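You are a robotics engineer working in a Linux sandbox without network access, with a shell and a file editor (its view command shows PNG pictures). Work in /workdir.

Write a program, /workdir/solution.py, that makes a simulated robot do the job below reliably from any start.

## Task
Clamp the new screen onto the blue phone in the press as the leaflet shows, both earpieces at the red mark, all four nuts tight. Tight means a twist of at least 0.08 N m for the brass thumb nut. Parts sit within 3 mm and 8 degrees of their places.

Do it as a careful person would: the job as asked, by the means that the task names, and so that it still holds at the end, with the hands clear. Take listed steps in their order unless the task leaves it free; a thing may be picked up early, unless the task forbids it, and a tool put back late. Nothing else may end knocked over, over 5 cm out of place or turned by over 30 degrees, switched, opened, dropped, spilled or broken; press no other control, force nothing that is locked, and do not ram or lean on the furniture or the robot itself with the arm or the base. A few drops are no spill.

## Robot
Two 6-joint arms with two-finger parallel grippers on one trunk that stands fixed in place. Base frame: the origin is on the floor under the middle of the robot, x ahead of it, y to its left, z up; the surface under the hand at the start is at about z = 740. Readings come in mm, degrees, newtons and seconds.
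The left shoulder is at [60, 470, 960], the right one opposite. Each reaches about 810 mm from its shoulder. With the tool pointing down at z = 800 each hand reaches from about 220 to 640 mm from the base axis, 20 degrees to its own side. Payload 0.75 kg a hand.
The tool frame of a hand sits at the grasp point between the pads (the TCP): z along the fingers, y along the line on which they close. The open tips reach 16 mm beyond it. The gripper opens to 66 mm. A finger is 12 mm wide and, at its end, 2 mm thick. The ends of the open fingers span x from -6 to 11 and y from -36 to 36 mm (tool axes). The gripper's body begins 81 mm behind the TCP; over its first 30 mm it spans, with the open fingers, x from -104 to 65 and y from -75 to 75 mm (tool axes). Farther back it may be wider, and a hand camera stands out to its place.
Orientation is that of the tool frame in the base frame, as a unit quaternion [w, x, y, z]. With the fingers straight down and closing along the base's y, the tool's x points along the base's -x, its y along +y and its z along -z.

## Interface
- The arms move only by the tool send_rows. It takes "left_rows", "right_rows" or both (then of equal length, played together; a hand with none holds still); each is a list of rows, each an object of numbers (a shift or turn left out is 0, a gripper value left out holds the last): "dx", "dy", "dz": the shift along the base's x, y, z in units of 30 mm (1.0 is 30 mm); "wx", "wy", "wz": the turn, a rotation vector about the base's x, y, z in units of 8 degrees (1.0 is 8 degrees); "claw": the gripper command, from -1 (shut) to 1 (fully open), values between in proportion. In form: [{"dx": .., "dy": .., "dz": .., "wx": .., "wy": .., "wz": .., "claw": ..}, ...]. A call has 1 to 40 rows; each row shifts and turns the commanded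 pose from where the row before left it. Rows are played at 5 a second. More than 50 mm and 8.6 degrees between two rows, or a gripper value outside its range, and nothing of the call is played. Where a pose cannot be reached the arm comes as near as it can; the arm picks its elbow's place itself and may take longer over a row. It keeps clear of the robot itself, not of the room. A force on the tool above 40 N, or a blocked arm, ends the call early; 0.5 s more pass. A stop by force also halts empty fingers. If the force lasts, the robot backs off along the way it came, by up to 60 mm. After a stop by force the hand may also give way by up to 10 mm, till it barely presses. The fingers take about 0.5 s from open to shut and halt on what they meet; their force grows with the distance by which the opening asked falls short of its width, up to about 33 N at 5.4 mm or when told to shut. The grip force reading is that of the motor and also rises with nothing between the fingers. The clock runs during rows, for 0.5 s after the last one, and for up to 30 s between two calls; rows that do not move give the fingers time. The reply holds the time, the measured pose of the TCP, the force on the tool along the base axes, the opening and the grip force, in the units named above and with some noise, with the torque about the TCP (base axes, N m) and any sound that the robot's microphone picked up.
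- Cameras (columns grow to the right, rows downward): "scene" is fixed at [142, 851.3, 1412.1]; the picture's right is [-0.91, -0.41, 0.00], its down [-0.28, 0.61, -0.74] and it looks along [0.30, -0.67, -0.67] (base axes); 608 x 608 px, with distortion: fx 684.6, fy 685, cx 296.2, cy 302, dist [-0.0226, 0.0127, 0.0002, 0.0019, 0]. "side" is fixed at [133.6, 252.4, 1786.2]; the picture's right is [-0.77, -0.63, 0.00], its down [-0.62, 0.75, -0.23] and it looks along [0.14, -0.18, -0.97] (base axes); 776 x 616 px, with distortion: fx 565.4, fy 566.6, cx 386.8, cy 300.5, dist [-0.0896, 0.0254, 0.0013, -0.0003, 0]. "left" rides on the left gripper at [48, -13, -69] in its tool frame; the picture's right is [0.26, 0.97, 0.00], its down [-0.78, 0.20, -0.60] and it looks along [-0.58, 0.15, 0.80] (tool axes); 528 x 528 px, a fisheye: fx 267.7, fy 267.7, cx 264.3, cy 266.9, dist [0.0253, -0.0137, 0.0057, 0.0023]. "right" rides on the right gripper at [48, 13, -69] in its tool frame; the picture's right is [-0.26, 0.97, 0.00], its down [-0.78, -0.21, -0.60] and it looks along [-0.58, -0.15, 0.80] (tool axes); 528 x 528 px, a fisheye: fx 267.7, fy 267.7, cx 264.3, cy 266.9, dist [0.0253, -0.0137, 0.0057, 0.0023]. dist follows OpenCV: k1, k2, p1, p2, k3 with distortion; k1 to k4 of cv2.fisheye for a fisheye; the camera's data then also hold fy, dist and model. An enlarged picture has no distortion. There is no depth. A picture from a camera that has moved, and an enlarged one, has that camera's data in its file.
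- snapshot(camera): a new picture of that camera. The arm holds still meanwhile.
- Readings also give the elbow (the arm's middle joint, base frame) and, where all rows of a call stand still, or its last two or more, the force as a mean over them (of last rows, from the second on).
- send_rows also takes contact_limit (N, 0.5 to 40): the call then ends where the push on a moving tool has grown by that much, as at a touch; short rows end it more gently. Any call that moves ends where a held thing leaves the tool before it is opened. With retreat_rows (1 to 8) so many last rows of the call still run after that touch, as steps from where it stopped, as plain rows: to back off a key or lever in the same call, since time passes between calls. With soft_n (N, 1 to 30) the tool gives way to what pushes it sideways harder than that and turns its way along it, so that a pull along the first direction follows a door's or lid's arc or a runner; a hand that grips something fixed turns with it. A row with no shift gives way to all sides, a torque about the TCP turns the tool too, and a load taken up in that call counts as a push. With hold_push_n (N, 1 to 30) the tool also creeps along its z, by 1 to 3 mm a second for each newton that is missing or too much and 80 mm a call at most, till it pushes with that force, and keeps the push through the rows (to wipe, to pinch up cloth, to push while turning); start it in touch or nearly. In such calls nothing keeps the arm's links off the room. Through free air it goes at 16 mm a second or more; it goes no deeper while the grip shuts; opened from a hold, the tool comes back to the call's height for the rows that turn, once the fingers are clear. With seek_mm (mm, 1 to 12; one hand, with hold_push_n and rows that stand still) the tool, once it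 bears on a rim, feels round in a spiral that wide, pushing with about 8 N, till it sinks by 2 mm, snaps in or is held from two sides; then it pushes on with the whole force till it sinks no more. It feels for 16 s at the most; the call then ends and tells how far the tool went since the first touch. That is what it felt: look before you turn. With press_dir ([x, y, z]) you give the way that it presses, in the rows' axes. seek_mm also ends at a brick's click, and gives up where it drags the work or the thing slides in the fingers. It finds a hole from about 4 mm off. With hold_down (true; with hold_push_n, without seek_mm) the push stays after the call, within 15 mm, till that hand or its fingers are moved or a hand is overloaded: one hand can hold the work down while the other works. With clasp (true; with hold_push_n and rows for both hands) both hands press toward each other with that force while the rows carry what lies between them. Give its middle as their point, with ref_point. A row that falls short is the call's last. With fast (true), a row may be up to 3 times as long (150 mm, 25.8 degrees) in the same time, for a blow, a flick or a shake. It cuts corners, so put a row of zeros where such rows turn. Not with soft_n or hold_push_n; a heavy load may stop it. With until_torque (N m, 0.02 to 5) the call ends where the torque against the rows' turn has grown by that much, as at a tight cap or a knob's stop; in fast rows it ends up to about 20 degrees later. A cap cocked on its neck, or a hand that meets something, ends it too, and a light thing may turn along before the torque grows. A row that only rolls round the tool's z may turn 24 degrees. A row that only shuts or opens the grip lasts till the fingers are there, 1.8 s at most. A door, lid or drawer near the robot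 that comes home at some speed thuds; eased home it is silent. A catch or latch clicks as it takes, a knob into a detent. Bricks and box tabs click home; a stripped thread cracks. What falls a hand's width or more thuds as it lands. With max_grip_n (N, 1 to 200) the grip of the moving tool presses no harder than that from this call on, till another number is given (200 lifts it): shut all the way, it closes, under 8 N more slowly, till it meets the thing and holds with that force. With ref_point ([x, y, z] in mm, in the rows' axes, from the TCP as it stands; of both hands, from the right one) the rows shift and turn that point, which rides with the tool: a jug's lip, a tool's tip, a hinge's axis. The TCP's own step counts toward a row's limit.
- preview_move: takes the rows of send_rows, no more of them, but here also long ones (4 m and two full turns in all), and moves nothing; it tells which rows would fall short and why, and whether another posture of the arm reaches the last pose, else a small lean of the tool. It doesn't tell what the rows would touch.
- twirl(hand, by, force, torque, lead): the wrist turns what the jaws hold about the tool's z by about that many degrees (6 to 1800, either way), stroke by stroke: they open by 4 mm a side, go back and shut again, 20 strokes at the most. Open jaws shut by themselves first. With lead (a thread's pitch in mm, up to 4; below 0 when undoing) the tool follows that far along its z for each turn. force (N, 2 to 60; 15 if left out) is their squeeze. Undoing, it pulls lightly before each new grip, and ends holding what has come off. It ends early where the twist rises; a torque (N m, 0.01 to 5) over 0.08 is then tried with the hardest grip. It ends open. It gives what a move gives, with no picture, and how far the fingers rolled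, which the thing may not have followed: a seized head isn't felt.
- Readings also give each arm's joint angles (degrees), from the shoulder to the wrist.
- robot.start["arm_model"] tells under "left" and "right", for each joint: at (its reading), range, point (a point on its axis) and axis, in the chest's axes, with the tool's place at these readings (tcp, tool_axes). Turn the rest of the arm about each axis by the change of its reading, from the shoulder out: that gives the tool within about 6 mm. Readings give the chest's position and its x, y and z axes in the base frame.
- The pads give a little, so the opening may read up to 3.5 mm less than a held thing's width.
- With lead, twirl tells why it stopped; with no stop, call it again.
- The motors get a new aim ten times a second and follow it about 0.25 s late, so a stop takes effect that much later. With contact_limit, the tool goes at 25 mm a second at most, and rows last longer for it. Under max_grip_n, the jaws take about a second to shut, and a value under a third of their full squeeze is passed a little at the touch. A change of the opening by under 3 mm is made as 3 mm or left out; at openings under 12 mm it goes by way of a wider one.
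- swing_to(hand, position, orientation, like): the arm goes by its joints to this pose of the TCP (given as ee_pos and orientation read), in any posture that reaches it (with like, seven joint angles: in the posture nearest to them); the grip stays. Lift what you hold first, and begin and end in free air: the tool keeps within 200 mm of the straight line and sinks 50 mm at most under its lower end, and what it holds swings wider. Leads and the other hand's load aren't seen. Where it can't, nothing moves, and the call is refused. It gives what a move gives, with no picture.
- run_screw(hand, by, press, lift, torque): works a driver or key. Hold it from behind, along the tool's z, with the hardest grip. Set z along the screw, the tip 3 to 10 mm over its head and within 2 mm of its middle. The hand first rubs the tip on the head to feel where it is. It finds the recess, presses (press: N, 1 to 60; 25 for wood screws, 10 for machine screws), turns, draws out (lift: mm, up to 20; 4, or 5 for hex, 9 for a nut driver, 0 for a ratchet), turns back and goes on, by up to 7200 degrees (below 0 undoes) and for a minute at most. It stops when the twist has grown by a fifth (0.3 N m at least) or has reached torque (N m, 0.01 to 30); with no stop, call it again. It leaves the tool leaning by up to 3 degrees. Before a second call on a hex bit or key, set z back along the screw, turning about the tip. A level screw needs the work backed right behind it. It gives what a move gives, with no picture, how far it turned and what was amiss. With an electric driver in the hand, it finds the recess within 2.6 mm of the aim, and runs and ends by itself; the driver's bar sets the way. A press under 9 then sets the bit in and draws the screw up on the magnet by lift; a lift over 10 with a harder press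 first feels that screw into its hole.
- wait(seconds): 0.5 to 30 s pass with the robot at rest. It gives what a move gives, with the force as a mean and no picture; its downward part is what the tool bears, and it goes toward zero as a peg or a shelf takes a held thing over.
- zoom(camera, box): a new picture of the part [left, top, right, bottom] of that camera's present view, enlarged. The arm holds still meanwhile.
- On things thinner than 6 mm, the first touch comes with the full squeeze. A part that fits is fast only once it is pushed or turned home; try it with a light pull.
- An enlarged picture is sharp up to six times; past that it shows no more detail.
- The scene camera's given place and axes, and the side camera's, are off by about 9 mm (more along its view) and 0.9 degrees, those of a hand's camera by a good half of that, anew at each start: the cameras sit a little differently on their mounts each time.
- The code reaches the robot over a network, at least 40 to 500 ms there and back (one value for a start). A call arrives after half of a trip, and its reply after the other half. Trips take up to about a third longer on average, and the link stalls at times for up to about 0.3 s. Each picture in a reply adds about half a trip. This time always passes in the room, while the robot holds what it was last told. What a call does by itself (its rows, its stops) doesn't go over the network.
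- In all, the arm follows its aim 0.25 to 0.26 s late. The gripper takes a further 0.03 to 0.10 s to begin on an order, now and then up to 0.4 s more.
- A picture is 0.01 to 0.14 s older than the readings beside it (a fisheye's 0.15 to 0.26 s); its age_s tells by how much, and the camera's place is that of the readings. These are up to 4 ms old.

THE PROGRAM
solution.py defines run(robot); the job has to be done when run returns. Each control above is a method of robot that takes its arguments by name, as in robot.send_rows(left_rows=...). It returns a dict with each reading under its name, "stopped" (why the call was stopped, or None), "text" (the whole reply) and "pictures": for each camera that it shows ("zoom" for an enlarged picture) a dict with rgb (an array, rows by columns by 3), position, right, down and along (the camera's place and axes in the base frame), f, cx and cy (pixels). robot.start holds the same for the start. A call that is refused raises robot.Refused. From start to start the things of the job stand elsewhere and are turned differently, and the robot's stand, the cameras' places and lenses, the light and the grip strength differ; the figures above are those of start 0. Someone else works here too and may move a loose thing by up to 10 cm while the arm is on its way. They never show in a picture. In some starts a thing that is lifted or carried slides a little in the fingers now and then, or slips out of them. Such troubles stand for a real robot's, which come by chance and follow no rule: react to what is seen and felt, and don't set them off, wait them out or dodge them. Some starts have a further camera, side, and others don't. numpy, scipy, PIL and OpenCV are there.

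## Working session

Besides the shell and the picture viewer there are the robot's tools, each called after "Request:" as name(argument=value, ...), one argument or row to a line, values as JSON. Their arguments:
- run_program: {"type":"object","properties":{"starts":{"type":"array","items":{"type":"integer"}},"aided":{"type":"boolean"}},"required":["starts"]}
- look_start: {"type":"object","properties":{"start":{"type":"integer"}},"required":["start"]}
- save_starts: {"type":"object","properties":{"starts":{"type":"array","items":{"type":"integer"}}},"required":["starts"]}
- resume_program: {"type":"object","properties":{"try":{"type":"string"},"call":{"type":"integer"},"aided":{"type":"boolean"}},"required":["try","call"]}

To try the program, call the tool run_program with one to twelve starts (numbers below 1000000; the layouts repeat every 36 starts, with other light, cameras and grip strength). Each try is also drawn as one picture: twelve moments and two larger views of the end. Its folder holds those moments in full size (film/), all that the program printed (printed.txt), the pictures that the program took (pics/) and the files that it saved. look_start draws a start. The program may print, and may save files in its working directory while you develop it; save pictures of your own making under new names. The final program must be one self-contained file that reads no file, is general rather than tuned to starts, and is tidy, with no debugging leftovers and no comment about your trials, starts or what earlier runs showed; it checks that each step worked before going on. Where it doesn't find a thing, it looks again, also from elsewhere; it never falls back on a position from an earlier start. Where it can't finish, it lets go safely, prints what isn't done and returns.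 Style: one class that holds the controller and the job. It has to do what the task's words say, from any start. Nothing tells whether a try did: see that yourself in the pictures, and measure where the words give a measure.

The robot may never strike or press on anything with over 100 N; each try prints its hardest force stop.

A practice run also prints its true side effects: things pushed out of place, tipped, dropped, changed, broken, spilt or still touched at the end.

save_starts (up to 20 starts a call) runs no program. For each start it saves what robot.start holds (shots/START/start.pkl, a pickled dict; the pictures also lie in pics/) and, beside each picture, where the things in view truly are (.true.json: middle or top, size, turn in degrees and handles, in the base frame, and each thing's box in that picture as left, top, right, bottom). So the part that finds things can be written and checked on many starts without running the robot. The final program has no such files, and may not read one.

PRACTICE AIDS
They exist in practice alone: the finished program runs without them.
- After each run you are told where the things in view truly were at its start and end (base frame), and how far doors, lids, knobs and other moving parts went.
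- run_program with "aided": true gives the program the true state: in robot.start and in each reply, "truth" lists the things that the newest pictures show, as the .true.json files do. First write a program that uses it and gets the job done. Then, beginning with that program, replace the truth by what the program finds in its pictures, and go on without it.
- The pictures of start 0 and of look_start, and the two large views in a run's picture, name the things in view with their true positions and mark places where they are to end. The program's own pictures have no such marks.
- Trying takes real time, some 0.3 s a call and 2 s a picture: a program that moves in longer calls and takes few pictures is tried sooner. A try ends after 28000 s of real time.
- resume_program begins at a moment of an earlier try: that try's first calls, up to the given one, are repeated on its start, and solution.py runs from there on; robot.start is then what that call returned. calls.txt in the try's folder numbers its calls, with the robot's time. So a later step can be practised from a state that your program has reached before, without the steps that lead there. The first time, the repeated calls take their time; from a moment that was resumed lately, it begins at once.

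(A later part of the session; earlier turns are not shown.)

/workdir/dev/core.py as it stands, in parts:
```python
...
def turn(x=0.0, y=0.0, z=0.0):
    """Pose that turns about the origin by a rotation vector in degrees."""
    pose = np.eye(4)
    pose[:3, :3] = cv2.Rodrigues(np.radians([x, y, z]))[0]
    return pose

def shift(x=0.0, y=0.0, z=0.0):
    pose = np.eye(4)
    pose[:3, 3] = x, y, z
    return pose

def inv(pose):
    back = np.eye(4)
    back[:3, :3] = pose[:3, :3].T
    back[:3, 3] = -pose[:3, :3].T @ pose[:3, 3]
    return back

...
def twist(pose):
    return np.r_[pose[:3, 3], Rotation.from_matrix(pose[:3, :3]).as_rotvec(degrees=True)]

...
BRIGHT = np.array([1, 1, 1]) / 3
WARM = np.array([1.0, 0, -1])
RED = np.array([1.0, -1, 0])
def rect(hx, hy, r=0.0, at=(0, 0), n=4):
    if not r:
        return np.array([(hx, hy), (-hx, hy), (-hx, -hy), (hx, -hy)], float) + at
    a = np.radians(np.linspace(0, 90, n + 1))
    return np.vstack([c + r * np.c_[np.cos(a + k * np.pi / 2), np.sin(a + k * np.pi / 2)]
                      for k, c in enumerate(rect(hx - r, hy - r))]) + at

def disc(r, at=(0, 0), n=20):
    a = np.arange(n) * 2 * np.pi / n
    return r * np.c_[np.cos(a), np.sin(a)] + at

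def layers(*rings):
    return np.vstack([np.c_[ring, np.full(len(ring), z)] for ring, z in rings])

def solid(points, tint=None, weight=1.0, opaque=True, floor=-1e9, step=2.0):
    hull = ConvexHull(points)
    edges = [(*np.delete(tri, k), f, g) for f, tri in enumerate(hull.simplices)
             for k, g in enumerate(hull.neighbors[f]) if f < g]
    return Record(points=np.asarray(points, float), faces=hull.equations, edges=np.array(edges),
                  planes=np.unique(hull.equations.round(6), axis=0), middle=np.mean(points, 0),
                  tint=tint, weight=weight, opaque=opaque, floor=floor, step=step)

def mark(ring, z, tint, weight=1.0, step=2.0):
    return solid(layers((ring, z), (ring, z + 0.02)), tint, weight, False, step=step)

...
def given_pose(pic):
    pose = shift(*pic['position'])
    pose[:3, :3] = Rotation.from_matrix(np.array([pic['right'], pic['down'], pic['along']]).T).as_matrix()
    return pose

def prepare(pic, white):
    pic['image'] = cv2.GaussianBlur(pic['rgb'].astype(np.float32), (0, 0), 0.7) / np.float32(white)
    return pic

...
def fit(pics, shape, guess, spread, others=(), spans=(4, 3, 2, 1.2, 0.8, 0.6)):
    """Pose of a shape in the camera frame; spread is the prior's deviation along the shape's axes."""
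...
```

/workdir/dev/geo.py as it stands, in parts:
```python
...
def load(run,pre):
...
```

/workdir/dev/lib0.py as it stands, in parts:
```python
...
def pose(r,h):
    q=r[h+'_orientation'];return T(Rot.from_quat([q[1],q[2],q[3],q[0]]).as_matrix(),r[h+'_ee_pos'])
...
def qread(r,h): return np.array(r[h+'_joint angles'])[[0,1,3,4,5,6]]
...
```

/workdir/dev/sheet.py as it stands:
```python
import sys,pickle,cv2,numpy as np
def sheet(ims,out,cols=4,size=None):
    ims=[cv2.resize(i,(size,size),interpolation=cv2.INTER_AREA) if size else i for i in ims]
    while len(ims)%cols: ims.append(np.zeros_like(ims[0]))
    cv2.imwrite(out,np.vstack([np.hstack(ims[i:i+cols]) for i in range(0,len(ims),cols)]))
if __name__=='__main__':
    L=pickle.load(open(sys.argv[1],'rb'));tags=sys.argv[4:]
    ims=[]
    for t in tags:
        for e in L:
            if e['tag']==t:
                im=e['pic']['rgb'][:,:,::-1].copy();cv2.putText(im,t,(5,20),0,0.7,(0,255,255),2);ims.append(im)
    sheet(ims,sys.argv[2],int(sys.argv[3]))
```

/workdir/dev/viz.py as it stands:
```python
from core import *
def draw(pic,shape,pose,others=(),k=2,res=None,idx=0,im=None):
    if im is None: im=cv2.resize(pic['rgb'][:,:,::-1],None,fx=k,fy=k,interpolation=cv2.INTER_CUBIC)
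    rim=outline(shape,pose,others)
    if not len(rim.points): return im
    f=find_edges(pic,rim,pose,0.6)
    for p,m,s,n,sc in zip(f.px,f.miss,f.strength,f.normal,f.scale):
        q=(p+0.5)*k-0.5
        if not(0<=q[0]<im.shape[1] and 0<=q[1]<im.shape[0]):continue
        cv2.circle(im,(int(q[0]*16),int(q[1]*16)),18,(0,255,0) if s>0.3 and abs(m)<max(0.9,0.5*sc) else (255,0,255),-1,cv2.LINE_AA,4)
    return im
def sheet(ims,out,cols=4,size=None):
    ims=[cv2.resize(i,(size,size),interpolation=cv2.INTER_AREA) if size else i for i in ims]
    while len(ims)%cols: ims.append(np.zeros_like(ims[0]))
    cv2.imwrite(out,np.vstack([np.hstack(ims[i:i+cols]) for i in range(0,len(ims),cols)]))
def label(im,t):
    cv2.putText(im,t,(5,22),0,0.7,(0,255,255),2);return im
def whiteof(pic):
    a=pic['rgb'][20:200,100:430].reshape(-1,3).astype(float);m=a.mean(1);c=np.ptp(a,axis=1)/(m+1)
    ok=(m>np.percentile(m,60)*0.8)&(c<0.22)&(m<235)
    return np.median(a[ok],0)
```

View /workdir/start0/pics/000_scene.png

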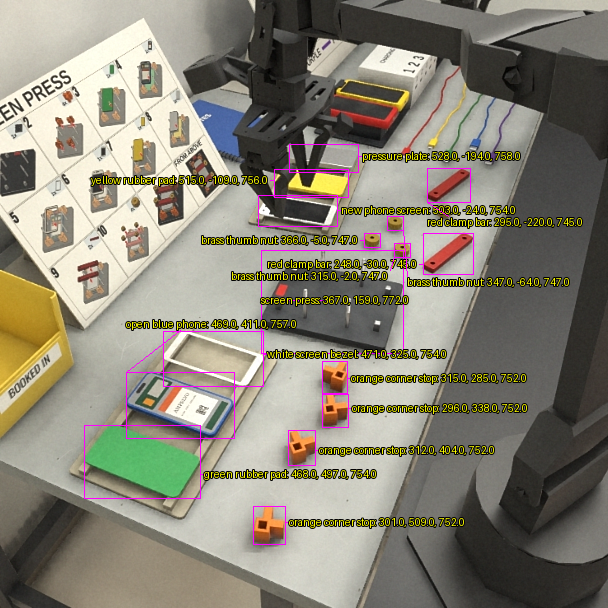

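```bash
cd /workdir; cp /tmp/p2.py dev/p2.py; cp /tmp/p3.py dev/p3.py; python3 - <<'E'
import pickle
L=pickle.load(open('runs/006_start10/log.pkl','rb'))
print([e['tag'] for e in L])
for t in pickle.load(open('runs/006_start10/truth.pkl','rb')): print(t)
E
python3 dev/sheet.py runs/006_start10/log.pkl /tmp/a.png 3 green_0 green_0z blue_0 blue_0z bezel_0 bezel_0z
```

```text
['press_0', 'press_0z', 'press_0z0', 'press_0z1', 'press_0z2', 'press_0z3', 'press_1', 'press_1z', 'press_1z0', 'press_1z1', 'press_1z2', 'press_1z3', 'press_2', 'press_2z', 'press_2z0', 'press_2z1', 'press_2z2', 'press_2z3', 'press_3', 'press_3z', 'press_3z0', 'press_3z1', 'press_3z2', 'press_3z3', 'press_4', 'press_4z', 'press_4z0', 'press_4z1', 'press_4z2', 'press_4z3', 'stop0_0', 'stop0_0z', 'stop0_1', 'stop0_1z', 'stop0_2', 'stop0_2z', 'stop1_0', 'stop1_0z', 'stop1_1', 'stop1_1z', 'stop1_2', 'stop1_2z', 'stop1_3', 'stop1_3z', 'green_0', 'green_0z', 'green_1', 'green_1z', 'green_2', 'green_2z', 'green_3', 'green_3z', 'blue_0', 'blue_0z', 'blue_1', 'blue_1z', 'blue_2', 'blue_2z', 'blue_3', 'blue_3z', 'bezel_0', 'bezel_0z', 'bezel_1', 'bezel_1z', 'bezel_2', 'bezel_2z', 'bezel_3', 'bezel_3z', 'lf1.0', 'lfz1.0', 'lf0.5', 'lfz0.5', 'lf0.0', 'lfz0.0', 'lf-0.5', 'lfz-0.5', 'lf-1.0', 'lfz-1.0', 'nut0_0', 'nut0_0z', 'nut0_1', 'nut0_1z', 'nut0_2', 'nut0_2z', 'nut0_3', 'nut0_3z', 'nut1_0', 'nut1_0z', 'nut1_1', 'nut1_1z', 'nut1_2', 'nut1_2z', 'bar0_0', 'bar0_0z', 'bar0_1', 'bar0_1z', 'bar0_2', 'bar0_2z', 'bar1_0', 'bar1_0z', 'bar1_1', 'bar1_1z', 'bar1_2', 'bar1_2z', 'new_0', 'new_0z', 'new_1', 'new_1z', 'new_2', 'new_2z', 'yellow_0', 'yellow_0z', 'yellow_1', 'yellow_1z', 'yellow_2', 'yellow_2z', 'yellow_3', 'yellow_3z', 'plate_0', 'plate_0z', 'plate_1', 'plate_1z', 'plate_2', 'plate_2z', 'plate_3', 'plate_3z',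 'rf1.0', 'rfz1.0', 'rf0.5', 'rfz0.5', 'rf0.0', 'rfz0.0', 'rf-0.5', 'rfz-0.5', 'rf-1.0', 'rfz-1.0']
{'name': 'screen press', 'centre': [419.0, 52.0, 772.0], 'size': [136.0, 176.0, 65.0], 'yaw': -88.0, 'tilt': 0, 'foot_top_z': [740.0, 805.0]}
{'name': 'orange corner stop', 'centre': [289.0, 162.0, 752.0], 'size': [30.0, 30.0, 24.0], 'yaw': 157.0, 'tilt': 0, 'foot_top_z': [740.0, 764.0]}
{'name': 'orange corner stop', 'centre': [376.0, 216.0, 752.0], 'size': [30.0, 30.0, 24.0], 'yaw': -177.0, 'tilt': 0, 'foot_top_z': [740.0, 764.0]}
{'name': 'orange corner stop', 'centre': [270.0, 41.0, 752.0], 'size': [30.0, 30.0, 24.0], 'yaw': -91.0, 'tilt': 0, 'foot_top_z': [740.0, 764.0]}
{'name': 'orange corner stop', 'centre': [383.0, 357.0, 752.0], 'size': [30.0, 30.0, 24.0], 'yaw': -140.0, 'tilt': 0, 'foot_top_z': [740.0, 764.0]}
{'name': 'green rubber pad', 'centre': [511.0, 357.0, 754.0], 'size': [58.0, 123.0, 3.0], 'yaw': -92.0, 'tilt': 0, 'foot_top_z': [753.0, 756.0]}
{'name': 'open blue phone', 'centre': [508.0, 271.0, 757.0], 'size': [58.0, 123.0, 8.0], 'yaw': -92.0, 'tilt': 0, 'foot_top_z': [753.0, 760.0]}
{'name': 'white screen bezel', 'centre': [504.0, 185.0, 754.0], 'size': [58.0, 123.0, 2.0], 'yaw': -92.0, 'tilt': 0, 'foot_top_z': [753.0, 755.0]}
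{'name': 'new phone screen', 'centre': [520.0, -105.0, 754.0], 'size': [58.0, 123.0, 3.0], 'yaw': -87.0, 'tilt': 0, 'foot_top_z': [753.0, 756.0]}
{'name': 'yellow rubber pad', 'centre': [525.0, -191.0, 756.0], 'size': [58.0, 123.0, 6.0], 'yaw': -87.0, 'tilt': 0, 'foot_top_z': [753.0, 759.0]}
{'name': 'pressure plate', 'centre': [530.0, -277.0, 758.0], 'size': [58.0, 123.0, 10.0], 'yaw': -87.0, 'tilt': 0, 'foot_top_z': [753.0, 763.0]}
{'name': 'red clamp bar', 'centre': [263.0, -114.0, 745.0], 'size': [112.0, 20.0, 10.0], 'yaw': -93.0, 'tilt': 0, 'foot_top_z': [740.0, 750.0]}
{'name': 'red clamp bar', 'centre': [364.0, -326.0, 745.0], 'size': [112.0, 20.0, 10.0], 'yaw': 11.0, 'tilt': 0, 'foot_top_z': [740.0, 750.0]}
{'name': 'brass thumb nut', 'centre': [280.0, -16.0, 747.0], 'size': [24.0, 24.0, 14.0], 'yaw': -24.0, 'tilt': 0, 'foot_top_z': [740.0, 754.0]}
{'name': 'brass thumb nut', 'centre': [330.0, -60.0, 747.0], 'size': [24.0, 24.0, 14.0], 'yaw': -145.0, 'tilt': 0, 'foot_top_z': [740.0, 754.0]}
{'name': 'brass thumb nut', 'centre': [328.0, -147.0, 747.0], 'size': [24.0, 24.0, 14.0], 'yaw': 61.0, 'tilt': 0, 'foot_top_z': [740.0, 754.0]}
```

View /tmp/a.png

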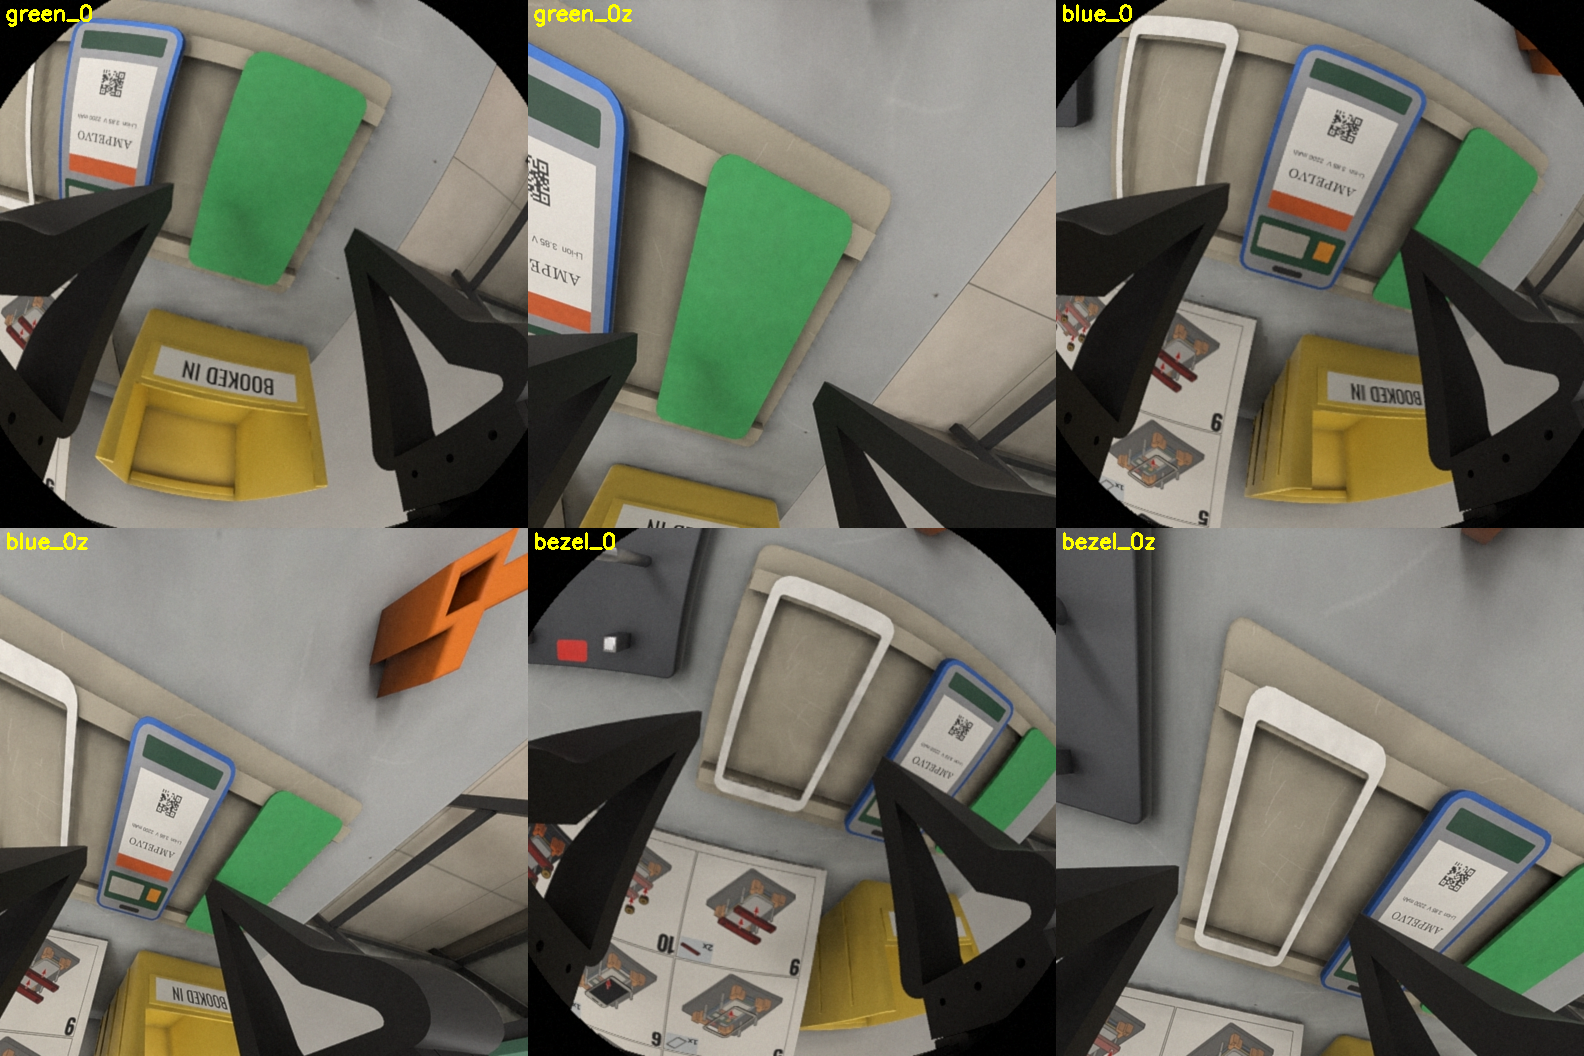

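```bash
cd /workdir; python3 dev/sheet.py runs/006_start10/log.pkl /tmp/a.png 3 new_0 new_0z new_2z yellow_0z plate_0z plate_2z;  python3 dev/sheet.py runs/006_start10/log.pkl /tmp/b.png 3 lf1.0 lf0.0 lf-1.0 lfz1.0 lfz0.0 lfz-1.0
```

```text
(no output)
```

View /tmp/a.png

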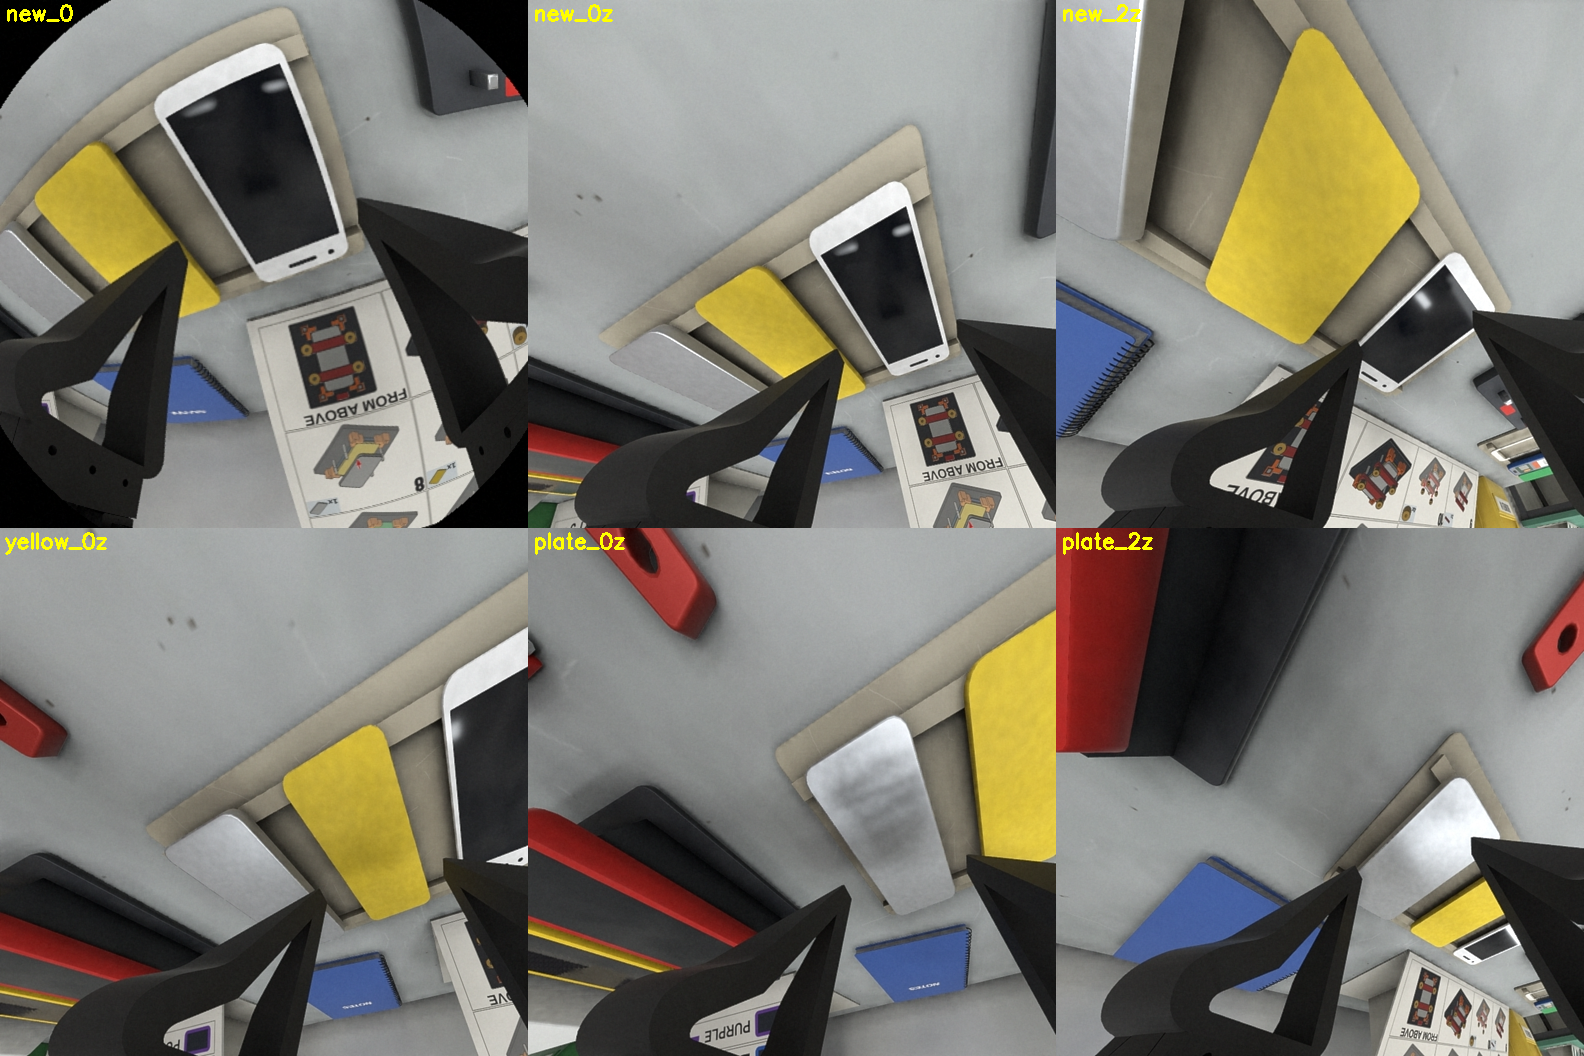

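View /tmp/b.png

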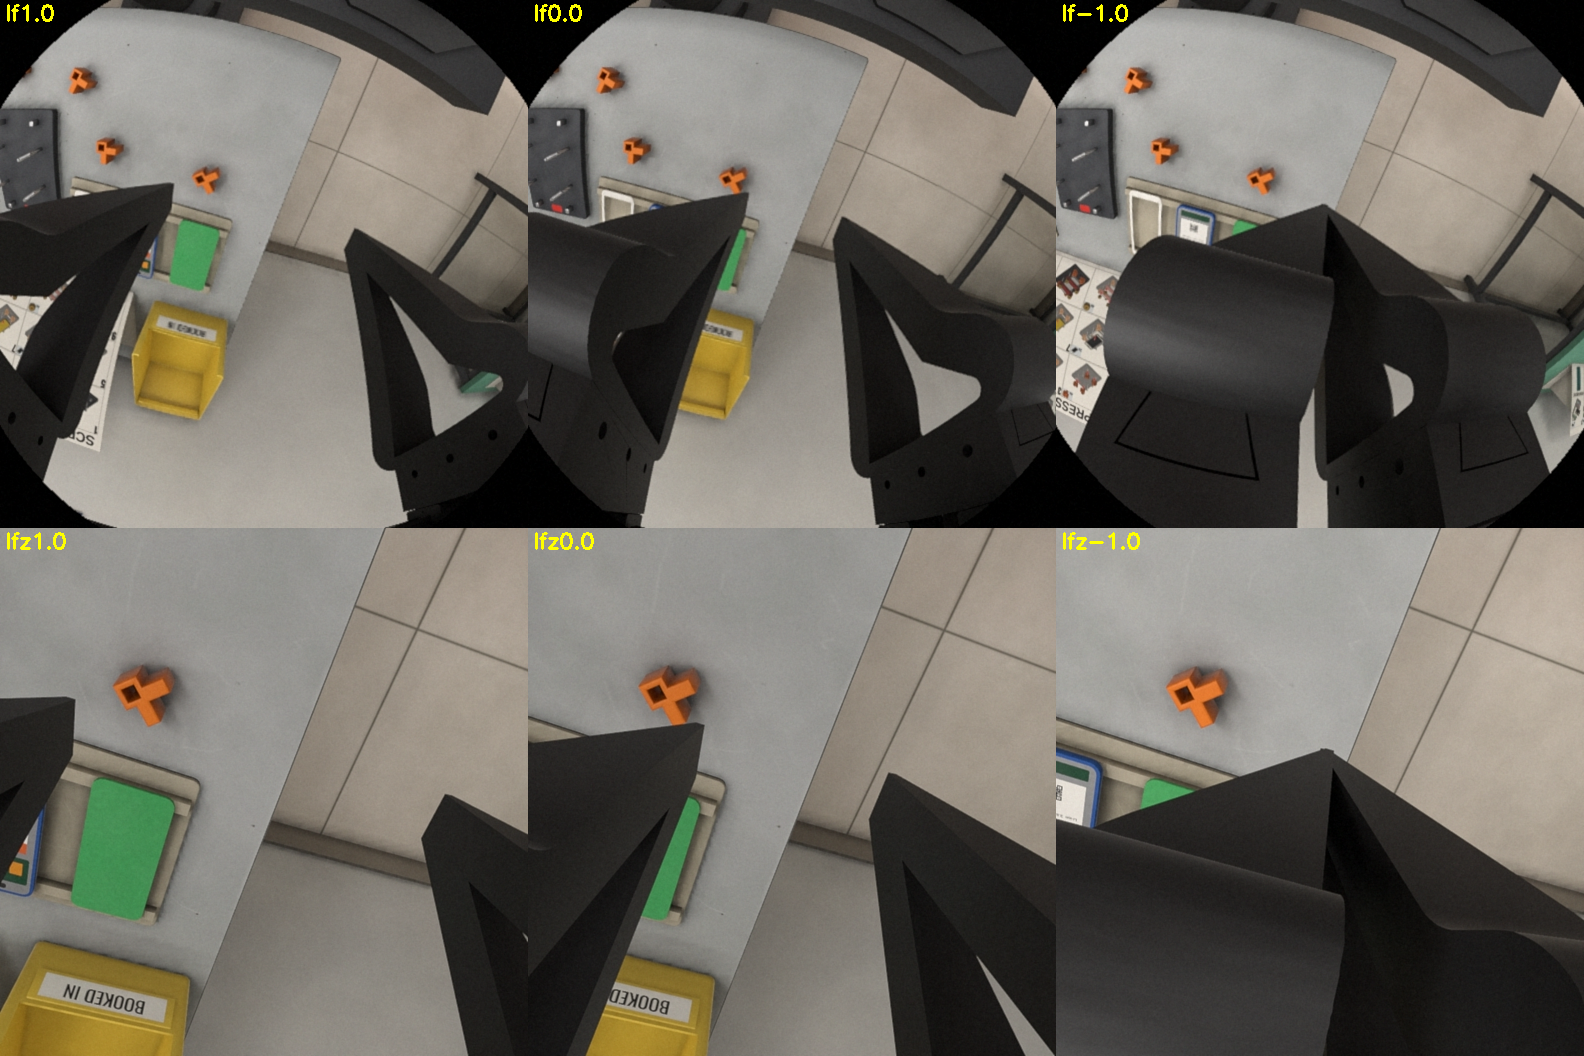

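```bash
cd /workdir; cat runs/005_start10/printed.txt | head -70; ls runs/005_start10; python3 - <<'E'
import pickle
L=pickle.load(open('runs/005_start10/log.pkl','rb'))
print([e['tag'] for e in L]); print(L[0].keys()); print({k:v for k,v in L[0]['pic'].items() if k!='rgb'}); print(L[0]['r'])
E
```

```text
calls.txt
film
film.png
log.pkl
mv.pkl
pics
printed.txt
solution.py
truth.pkl
['left0', 'left1', 'left2', 'left3', 'left4', 'left5', 'left6', 'left7', 'left8', 'left9', 'left10', 'left11', 'left12', 'left13', 'left14', 'left15', 'left16', 'left17', 'left18', 'left19', 'left20', 'left21', 'left22', 'left23', 'left24', 'left25', 'right0', 'right1', 'right2', 'right3', 'right4', 'right5', 'right6', 'right7', 'right8', 'right9', 'right10', 'right11', 'right12', 'right13', 'right14', 'right15', 'right16', 'right17', 'right18', 'right19', 'right20', 'right21', 'right22', 'right23', 'right24', 'right25']
dict_keys(['tag', 'h', 'pic', 'r', 'cmd'])
{'position': array([269.6,  85.1, 931.9]), 'right': array([-0.2781,  0.9518,  0.1288]), 'down': array([0.8017, 0.1562, 0.577 ]), 'along': array([ 0.529 ,  0.2637, -0.8066]), 'f': 267.7, 'cx': 264.3, 'cy': 266.9, 'fy': 267.7, 'dist': array([ 0.0253, -0.0137,  0.0057,  0.0023]), 'model': 'fisheye', 'age_s': 0.198}
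{'stopped': None, 'text': "time_s: 7.2\nleft_ee_pos: [312.5, 107.7, 862.6]\nleft_orientation: [-0.026, -0.013, 0.998, 0.06]\nleft_force: [-5.9, 10.3, 0.9]\nleft_mean force: [-6.73, 10.68, 0.14]\nleft_moment: [0.04, 0.03, -0.03]\nleft_width: 65.9\nleft_finger_force: 0.2\nleft_joint angles: [55.7, 29.2, 0.0, 87.0, -1.3, 71.2, 57.7]\nleft_elbow: [171.9, 305.9, 1193.0]\nright_ee_pos: [298.6, -399.2, 1002.2]\nright_orientation: [0.001, -0.003, 1.0, 0.003]\nright_force: [6.8, 3.7, 2.4]\nright_mean force: [5.92, 3.46, 2.22]\nright_moment: [-0.1, 0.08, -0.08]\nright_width: 65.9\nright_finger_force: 0.0\nright_joint angles: [16.3, -19.8, 0.0, 121.4, 0.3, 78.3, 15.9]\nright_elbow: [15.9, -483.2, 1261.9]\nleft joints allow a turn about the tool's z of: [230.0, -110.0]\nchest position: [0.1, -0.2, 959.9]\nchest axes: [[1.0, 0.0, 0.0], [0.0, 1.0, 0.0], [0.0, 0.0, 1.0]]", 'time_s': 7.2, 'left_ee_pos': [312.5, 107.7, 862.6], 'left_orientation': [-0.026, -0.013, 0.998, 0.06], 'left_force': [-5.9, 10.3, 0.9], 'left_mean force': [-6.73, 10.68, 0.14], 'left_moment': [0.04, 0.03, -0.03], 'left_width': 65.9, 'left_finger_force': 0.2, 'left_joint angles': [55.7, 29.2, 0.0, 87.0, -1.3, 71.2, 57.7], 'left_elbow': [171.9, 305.9, 1193.0], 'right_ee_pos': [298.6, -399.2, 1002.2], 'right_orientation': [0.001, -0.003, 1.0, 0.003], 'right_force': [6.8, 3.7, 2.4], 'right_mean force': [5.92, 3.46, 2.22], 'right_moment': [-0.1, 0.08, -0.08], 'right_width': 65.9, 'right_finger_force': 0.0, 'right_joint angles': [16.3, -19.8, 0.0, 121.4, 0.3, 78.3, 15.9], 'right_elbow': [15.9, -483.2, 1261.9], "left joints allow a turn about the tool's z of": [230.0, -110.0], 'chest position': [0.1, -0.2, 959.9], 'chest axes': [[1.0, 0.0, 0.0], [0.0, 1.0, 0.0], [0.0, 0.0, 1.0]], 'truth': [{'name': 'screen press', 'centre':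 [419.0, 52.0, 772.0], 'size': [136.0, 176.0, 65.0], 'yaw': -88.0, 'tilt': 0, 'foot_top_z': [740.0, 805.0]}, {'name': 'orange corner stop', 'centre': [289.0, 162.0, 752.0], 'size': [30.0, 30.0, 24.0], 'yaw': 157.0, 'tilt': 0, 'foot_top_z': [740.0, 764.0]}, {'name': 'orange corner stop', 'centre': [376.0, 216.0, 752.0], 'size': [30.0, 30.0, 24.0], 'yaw': -177.0, 'tilt': 0, 'foot_top_z': [740.0, 764.0]}, {'name': 'orange corner stop', 'centre': [270.0, 41.0, 752.0], 'size': [30.0, 30.0, 24.0], 'yaw': -91.0, 'tilt': 0, 'foot_top_z': [740.0, 764.0]}, {'name': 'orange corner stop', 'centre': [383.0, 357.0, 752.0], 'size': [30.0, 30.0, 24.0], 'yaw': -140.0, 'tilt': 0, 'foot_top_z': [740.0, 764.0]}, {'name': 'green rubber pad', 'centre': [511.0, 357.0, 754.0], 'size': [58.0, 123.0, 3.0], 'yaw': -92.0, 'tilt': 0, 'foot_top_z': [753.0, 756.0]}, {'name': 'open blue phone', 'centre': [508.0, 271.0, 757.0], 'size': [58.0, 123.0, 8.0], 'yaw': -92.0, 'tilt': 0, 'foot_top_z': [753.0, 760.0]}, {'name': 'white screen bezel', 'centre': [504.0, 185.0, 754.0], 'size': [58.0, 123.0, 2.0], 'yaw': -92.0, 'tilt': 0, 'foot_top_z': [753.0, 755.0]}, {'name': 'new phone screen', 'centre': [520.0, -105.0, 754.0], 'size': [58.0, 123.0, 3.0], 'yaw': -87.0, 'tilt': 0, 'foot_top_z': [753.0, 756.0]}, {'name': 'yellow rubber pad', 'centre': [525.0, -191.0, 756.0], 'size': [58.0, 123.0, 6.0], 'yaw': -87.0, 'tilt': 0, 'foot_top_z': [753.0, 759.0]}, {'name': 'pressure plate', 'centre': [530.0, -277.0, 758.0], 'size': [58.0, 123.0, 10.0], 'yaw': -87.0, 'tilt': 0, 'foot_top_z': [753.0, 763.0]}, {'name': 'red clamp bar', 'centre': [263.0, -114.0, 745.0], 'size': [112.0, 20.0, 10.0], 'yaw': -93.0, 'tilt': 0, 'foot_top_z': [740.0, 750.0]}, {'name': 'red clamp bar', 'centre': [364.0, -326.0, 745.0], 'size': [112.0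, 20.0, 10.0], 'yaw': 11.0, 'tilt': 0, 'foot_top_z': [740.0, 750.0]}, {'name': 'brass thumb nut', 'centre': [280.0, -16.0, 747.0], 'size': [24.0, 24.0, 14.0], 'yaw': -24.0, 'tilt': 0, 'foot_top_z': [740.0, 754.0]}, {'name': 'brass thumb nut', 'centre': [330.0, -60.0, 747.0], 'size': [24.0, 24.0, 14.0], 'yaw': -145.0, 'tilt': 0, 'foot_top_z': [740.0, 754.0]}, {'name': 'brass thumb nut', 'centre': [328.0, -147.0, 747.0], 'size': [24.0, 24.0, 14.0], 'yaw': 61.0, 'tilt': 0, 'foot_top_z': [740.0, 754.0]}]}
```

```bash
cd /workdir; cat > dev/shapes.py <<'E'
from core import *
CORNERS=[(-1,-1),(-1,1),(1,-1),(1,1)]
def box(x0,x1,y0,y1): return rect((x1-x0)/2,(y1-y0)/2,0,((x0+x1)/2,(y0+y1)/2))
def prism(ring,z0,z1): return layers((ring,z0),(ring,z1))
STEEL=BRIGHT*1
DARK=-BRIGHT
PRESS=[solid(layers((rect(87,67,4),0),(rect(88,68,5),-1),(rect(88,68,5),-12)),DARK,floor=-2,step=3),mark(rect(6,12,2,(78,0)),0.2,RED,step=2)]
for a,b in CORNERS:
    PRESS.append(solid(layers((rect(3,3,0,(a*70,b*37.5)),14),(rect(4,4,0,(a*70,b*37.5)),13)),STEEL,0.5,step=1))
    PRESS.append(solid(layers((disc(2,(a*30,b*44)),52),(disc(3,(a*30,b*44)),51),(disc(3,(a*30,b*44)),0)),STEEL,0.5,floor=32,step=1))
STOP=[solid(prism(r,0,24),WARM,floor=5,step=1) for r in (rect(8,8),box(0,22,-1,8),box(-1,8,0,22))]+[mark(rect(4.25,4.25),24,-WARM,0.5,step=1)]
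BAR=[solid(prism(rect(56,10,3),0,10),RED,floor=3)]+[mark(disc(3.75,(s*44,0)),10,-RED,step=1) for s in(-1,1)]
NUT=[solid(prism(disc(11.7,n=36),0,14),WARM,floor=4,step=1),mark(disc(3.3),14,-WARM,step=0.7)]
E
cat > /tmp/k1.py <<'E'
import sys; sys.path.insert(0,'/workdir/dev')
from geo import *
from shapes import *
import lib0
out={}
for run in ('005_start10','005_start12'):
    L=pickle.load(open(f'/workdir/runs/{run}/log.pkl','rb'));t=pickle.load(open(f'/workdir/runs/{run}/truth.pkl','rb'))[0]
    W=shift(t['centre'][0],t['centre'][1],752)@turn(z=t['yaw']+90);R=[];ims=[]
    for e in L:
        p=prepare(e['pic'],whiteof(e['pic']));best=None
        G=inv(given_pose(p))@W
        for dx,dy in [(0,0),(12,0),(-12,0),(0,12),(0,-12),(20,20),(-20,20),(20,-20),(-20,-20)]:
            r=fit([p],PRESS,G@shift(dx,dy),[15,15,15,5,5,5],spans=(15,12,9,6,4,3,2,1.2,0.8,0.6))
            if r and (best is None or r.hits>best.hits): best=r
            if best and best.share>0.7: break
        r=fit([p],PRESS,best.pose,[15,15,15,5,5,5],spans=(1.2,0.8,0.6))
        h=e['h'];M=lib0.pose(e['r'],h)
        print(e['tag'],round(r.share,2),twist(inv(W)@given_pose(p)@r.pose),np.sqrt(np.diag(np.linalg.inv(r.info))))
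        R.append(dict(h=h,q=lib0.qread(e['r'],h),M=M,C=given_pose(p),obs=r.pose,info=r.info,share=r.share,cmd=e['cmd'][h],W=W))
    out[run]=R
pickle.dump(out,open('/tmp/k1.pkl','wb'))
E
time python3 /tmp/k1.py
```

```text
left0 0.47 [-10.44  -4.53  -1.81  -0.25   2.31  -3.14] [0.19 0.06 0.18 0.13 0.09 0.06]
left1 0.55 [-11.78   4.96  -1.3    0.05   2.06  -3.09] [0.1  0.11 0.19 0.1  0.1  0.07]
left2 0.74 [-7.76 -3.57  6.72 -1.35  0.86 -3.54] [0.06 0.05 0.12 0.11 0.09 0.05]
left3 0.62 [-0.04  4.04  4.58 -0.79  1.33 -3.86] [0.07 0.1  0.17 0.11 0.09 0.06]
left4 0.73 [-7.15 -4.66  4.38 -1.57  1.81 -4.02] [0.06 0.05 0.13 0.13 0.1  0.05]
left5 0.72 [-2.6   0.1   3.36 -0.79  1.67 -3.8 ] [0.06 0.05 0.12 0.11 0.1  0.05]
left6 0.61 [-9.95  1.19  3.54 -0.79  1.61 -3.33] [0.07 0.1  0.13 0.1  0.11 0.06]
left7 0.6 [-3.31  5.79  3.02  0.23  2.76 -3.26] [0.06 0.04 0.11 0.09 0.1  0.05]
left8 0.72 [-3.97 -1.59  3.16 -0.89  1.39 -3.65] [0.05 0.05 0.09 0.09 0.07 0.05]
left9 0.72 [-1.99 -6.79 -0.94 -0.32  1.85 -3.96] [0.18 0.16 0.33 0.14 0.12 0.07]
left10 0.55 [  1.43 -10.09   0.86  -0.5    0.75  -3.84] [0.07 0.13 0.33 0.19 0.11 0.07]
left11 0.54 [ 1.16 -2.16  0.78  0.11  1.89 -3.72] [0.06 0.09 0.11 0.09 0.07 0.06]
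left12 0.58 [-8.95 -4.18  0.12 -0.38  1.56 -3.34] [0.15 0.05 0.16 0.1  0.09 0.06]
left13 0.67 [-11.09   6.03   5.48  -0.88   1.8   -3.58] [0.06 0.17 0.18 0.12 0.07 0.07]
left14 0.65 [-6.16  1.7  -0.51  0.43  1.87 -3.28] [0.12 0.05 0.11 0.09 0.08 0.05]
left15 0.55 [ 2.24 -1.78 -0.36  0.84  1.49 -3.45] [0.06 0.08 0.11 0.11 0.1  0.05]
left16 0.74 [-1.22 -2.44  2.06  0.06  0.92 -3.44] [0.06 0.06 0.13 0.13 0.1  0.05]
left17 0.5 [-10.65   0.92   1.81  -0.69   2.4   -3.26] [0.1  0.1  0.26 0.12 0.15 0.07]
left18 0.72 [-5.1   3.9   1.33 -0.01  1.59 -3.59] [0.06 0.04 0.11 0.09 0.09 0.05]
left19 0.72 [-1.79  9.29  2.72  1.26  2.99 -3.4 ] [0.06 0.06 0.12 0.14 0.09 0.04]
left20 0.66 [-10.09   3.56   1.77  -0.44   1.89  -3.37] [0.07 0.05 0.13 0.09 0.1  0.04]
left21 0.57 [-1.06  9.39  3.91  0.1   2.36 -3.63] [0.06 0.05 0.12 0.11 0.09 0.05]
left22 0.77 [-9.08  3.57  3.25 -0.46  2.17 -3.83] [0.05 0.05 0.1  0.1  0.08 0.04]
left23 0.58 [-7.55  0.04 -0.55  0.11  2.13 -3.25] [0.14 0.05 0.14 0.1  0.09 0.05]
left24 0.68 [-11.72   3.22   3.08  -0.56   2.18  -3.52] [0.07 0.06 0.12 0.12 0.1  0.05]
left25 0.69 [ 3.86 -2.34  0.89  0.49  1.28 -3.17] [0.08 0.05 0.1  0.1  0.09 0.05]
right0 0.67 [ 0.35  0.65  0.84 -2.   -3.32  4.36] [0.06 0.1  0.11 0.1  0.07 0.06]
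right1 0.66 [-5.26 -0.51 -0.14 -2.75 -3.21  5.33] [0.05 0.12 0.09 0.1  0.06 0.06]
right2 0.7 [ 7.99 10.18 10.66 -1.34 -3.83  4.52] [0.15 0.05 0.14 0.09 0.08 0.05]
right3 0.71 [ 7.71  0.47  4.15 -2.33 -3.54  4.14] [0.05 0.05 0.12 0.11 0.08 0.05]
right4 0.63 [11.44  2.66  5.86 -2.06 -4.2   4.01] [0.07 0.05 0.15 0.13 0.11 0.05]
right5 0.67 [ 2.    8.23  6.9  -1.03 -3.    4.28] [0.23 0.17 0.33 0.13 0.11 0.08]
right6 0.67 [ 3.13  3.31  6.14 -2.43 -3.14  4.54] [0.06 0.04 0.12 0.09 0.09 0.04]
right7 0.6 [ 6.44  2.71  4.05 -1.96 -3.67  4.  ] [0.07 0.08 0.15 0.1  0.12 0.06]
right8 0.63 [ 8.01  2.45  4.68 -2.04 -3.76  4.26] [0.06 0.04 0.12 0.08 0.09 0.05]
right9 0.54 [ 4.15  4.25  5.88 -1.74 -3.25  4.23] [0.07 0.11 0.21 0.13 0.12 0.07]
right10 0.46 [ 1.86 10.5   7.32 -1.5  -3.19  4.95] [0.2  0.05 0.16 0.1  0.09 0.06]
right11 0.64 [ 2.32  1.88  3.62 -1.86 -3.25  4.17] [0.08 0.11 0.22 0.11 0.13 0.06]
right12 0.39 [ 2.99 11.49 10.53 -1.77 -3.57  5.47] [0.14 0.06 0.1  0.1  0.08 0.06]
right13 0.72 [ 8.8  -5.36  2.08 -2.79 -3.88  3.95] [0.06 0.05 0.13 0.12 0.11 0.05]
right14 0.62 [ 5.59  9.29  8.39 -1.58 -3.46  4.66] [0.15 0.05 0.16 0.1  0.09 0.06]
right15 0.41 [ 5.32 14.28 12.75 -2.84 -3.44  5.03] [0.17 0.07 0.11 0.11 0.07 0.07]
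right16 0.72 [ 3.36 -0.41  0.38 -2.02 -3.35  4.05] [0.07 0.12 0.17 0.13 0.1  0.06]
right17 0.5 [-0.2   7.47  6.47 -2.3  -3.01  5.35] [0.14 0.05 0.13 0.11 0.09 0.06]
right18 0.7 [ 5.43  5.4   5.07 -1.36 -3.73  4.04] [0.27 0.17 0.45 0.13 0.15 0.08]
right19 0.49 [ 6.59  6.97  9.6  -2.04 -3.58  4.52] [0.14 0.05 0.11 0.09 0.08 0.06]
right20 0.48 [ 4.73 12.55 11.97 -1.95 -3.59  5.28] [0.17 0.06 0.12 0.11 0.07 0.06]
right21 0.74 [ 8.   -3.22 -0.58 -2.19 -4.26  3.94] [0.06 0.05 0.11 0.12 0.09 0.05]
right22 0.6 [ 5.22  5.44  6.7  -2.07 -3.6   4.93] [0.11 0.04 0.12 0.09 0.08 0.05]
right23 0.62 [ 7.49  4.08  5.63 -1.64 -3.72  4.28] [0.15 0.13 0.28 0.14 0.14 0.08]
right24 0.4 [ 7.49 10.1   9.95 -1.61 -3.48  4.28] [0.16 0.08 0.15 0.16 0.07 0.07]
right25 0.49 [ 8.79  7.81  8.2  -1.55 -3.49  4.39] [0.15 0.06 0.17 0.13 0.1  0.06]
left0 0.49 [ -1.03 -12.05   2.73  -1.24  -2.13  -3.13] [0.19 0.06 0.18 0.14 0.09 0.06]
left1 0.52 [-0.8  -9.88  1.55 -0.86 -2.27 -3.18] [0.12 0.13 0.23 0.11 0.13 0.07]
left2 0.72 [ 5.28 -5.37 -2.58 -0.9  -3.09 -1.91] [0.07 0.05 0.12 0.12 0.12 0.05]
left3 0.6 [ 1.22 -6.34 -1.95 -0.62 -2.6  -2.1 ] [0.07 0.12 0.17 0.1  0.09 0.07]
left4 0.53 [-1.72 -9.07  0.42 -0.75 -2.42 -3.24] [0.08 0.12 0.22 0.13 0.14 0.07]
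left5 0.66 [ 2.47 -5.06 -1.47 -0.31 -2.57 -2.28] [0.06 0.05 0.1  0.12 0.09 0.04]
left6 0.57 [ 2.36 -7.49  0.1  -0.77 -2.29 -2.83] [0.06 0.05 0.12 0.11 0.09 0.05]
left7 0.56 [  1.3  -10.24   2.38  -1.05  -2.47  -2.96] [0.15 0.05 0.16 0.11 0.09 0.06]
left8 0.68 [-0.29 -8.26  0.91 -0.37 -1.67 -3.19] [0.06 0.05 0.12 0.1  0.1  0.05]
left9 0.66 [ 1.33 -6.11 -0.63 -0.51 -2.6  -2.45] [0.08 0.2  0.2  0.12 0.08 0.08]
left10 0.66 [ 2.39 -8.07  1.25 -0.57 -2.39 -3.06] [0.11 0.04 0.12 0.08 0.08 0.05]
left11 0.64 [ 1.13 -8.97  0.25 -0.29 -2.25 -3.01] [0.06 0.08 0.11 0.1  0.09 0.05]
left12 0.73 [ 4.28 -6.05  0.4  -0.4  -2.73 -2.59] [0.06 0.06 0.12 0.13 0.1  0.05]
left13 0.58 [ 0.13 -9.51  0.51 -1.37 -2.71 -2.88] [0.1  0.1  0.19 0.1  0.11 0.07]
left14 0.75 [ 6.89 -7.3   0.26 -0.57 -2.71 -2.48] [0.06 0.04 0.12 0.09 0.1  0.05]
left15 0.67 [ 1.83 -9.88  1.95 -0.89 -2.39 -3.04] [0.13 0.04 0.15 0.08 0.09 0.05]
left16 0.66 [ 2.69 -5.72 -0.67 -0.51 -2.52 -2.64] [0.06 0.08 0.13 0.12 0.1  0.06]
left17 0.69 [  0.31 -10.12   1.35  -0.45  -2.1   -2.69] [0.06 0.05 0.1  0.09 0.08 0.05]
left18 0.63 [ 2.89 -5.92 -1.41 -0.66 -2.46 -2.6 ] [0.07 0.08 0.12 0.11 0.1  0.06]
left19 0.51 [ 1.89 -8.1   2.95 -0.3  -2.92 -2.71] [0.07 0.05 0.13 0.11 0.1  0.05]
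left20 0.47 [  1.29 -13.08   2.85  -0.35  -2.34  -3.07] [0.16 0.07 0.16 0.13 0.09 0.07]
left21 0.68 [ 2.78 -9.27 -1.26 -1.61 -2.14 -2.18] [0.06 0.11 0.17 0.12 0.08 0.07]
left22 0.6 [ 2.23 -5.17 -0.18 -0.3  -2.76 -2.47] [0.06 0.05 0.12 0.1  0.11 0.05]
left23 0.62 [ -0.36 -10.8    0.42  -0.65  -2.04  -2.74] [0.08 0.08 0.1  0.1  0.1  0.06]
left24 0.79 [ 1.21 -5.49 -0.01 -0.15 -1.91 -2.95] [0.06 0.06 0.14 0.12 0.1  0.06]
left25 0.77 [ 1.35 -7.82  0.29 -0.96 -1.52 -3.19] [0.06 0.06 0.15 0.11 0.1  0.06]
right0 0.65 [18.45  3.15 -4.57  1.33 -1.13 -3.87] [0.06 0.05 0.15 0.11 0.1  0.04]
right1 0.64 [ 5.8   4.48 -9.46 -0.27  0.26 -4.19] [0.06 0.08 0.15 0.11 0.11 0.06]
right2 0.69 [ 10.09 -10.92 -10.33  -0.54  -0.35  -4.23] [0.06 0.04 0.13 0.09 0.1  0.05]
right3 0.6 [ 9.34  2.31 -8.93  0.53 -0.86 -4.3 ] [0.07 0.1  0.18 0.12 0.12 0.07]
right4 0.47 [ 15.61 -11.66  -6.64  -0.17  -1.53  -3.98] [0.23 0.06 0.2  0.11 0.1  0.06]
right5 0.78 [13.3  -4.07 -8.12  0.36 -0.4  -4.25] [0.06 0.04 0.12 0.09 0.09 0.05]
right6 0.75 [ 16.69  -3.03 -10.44   0.44  -1.16  -4.27] [0.28 0.18 0.43 0.13 0.13 0.07]
right7 0.66 [21.79 -0.4  -7.11  0.66 -1.88 -4.  ] [0.09 0.12 0.27 0.13 0.16 0.07]
right8 0.84 [  7.09  -9.08 -11.23  -0.89   0.17  -4.38] [0.06 0.05 0.15 0.12 0.1  0.05]
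right9 0.4 [  5.27 -15.07  -9.72  -0.27  -1.5   -3.37] [0.24 0.2  0.29 0.12 0.13 0.09]
right10 0.5 [ 16.17 -11.98  -3.04   0.68  -2.07  -3.88] [0.13 0.04 0.1  0.08 0.09 0.05]
right11 0.74 [ -8.19  -2.42 -10.43  -0.87   0.64  -4.18] [0.06 0.05 0.13 0.12 0.1  0.05]
right12 0.57 [ 15.13 -11.5   -9.01  -0.94  -1.92  -4.16] [0.15 0.06 0.21 0.12 0.12 0.06]
right13 0.62 [11.45  3.15 -9.88  0.54 -0.43 -4.24] [0.07 0.14 0.17 0.1  0.07 0.07]
right14 0.47 [16.83 -9.8  -2.39  1.53 -1.25 -3.77] [0.19 0.07 0.13 0.11 0.06 0.06]
right15 0.83 [ 2.81 11.11 -7.87  1.43  0.3  -3.99] [0.06 0.05 0.15 0.12 0.11 0.05]
right16 0.67 [ 11.1   -2.52 -12.06  -0.98  -1.2   -4.22] [0.09 0.11 0.18 0.11 0.09 0.06]
right17 0.73 [ 13.02  -7.1  -10.06  -0.48  -0.75  -4.27] [0.05 0.05 0.1  0.1  0.07 0.05]
right18 0.54 [18.46 -5.26 -3.8   1.2  -1.04 -3.82] [0.15 0.05 0.13 0.11 0.08 0.06]
right19 0.59 [ 9.83 -6.37 -8.54 -0.03 -0.67 -4.32] [0.15 0.05 0.15 0.11 0.09 0.06]
right20 0.72 [10.04  2.13 -8.74  0.26 -0.22 -4.23] [0.12 0.06 0.2  0.11 0.12 0.06]
right21 0.51 [14.42 -9.18 -4.75  0.92 -1.16 -4.05] [0.13 0.05 0.12 0.1  0.08 0.06]
right22 0.73 [17.54  1.86 -9.1   0.67 -1.31 -4.37] [0.06 0.09 0.16 0.12 0.1  0.06]
right23 0.5 [ 16.46 -10.2   -2.74   1.42  -1.16  -3.86] [0.19 0.07 0.14 0.12 0.07 0.06]
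right24 0.81 [11.96  2.65 -9.21  0.12  0.62 -4.11] [0.06 0.05 0.12 0.1  0.1  0.04]
right25 0.68 [13.83  2.05 -8.81  0.34 -0.98 -4.23] [0.07 0.05 0.13 0.09 0.11 0.04]
real	0m47.710s
user	0m47.610s
sys	0m0.232s
```

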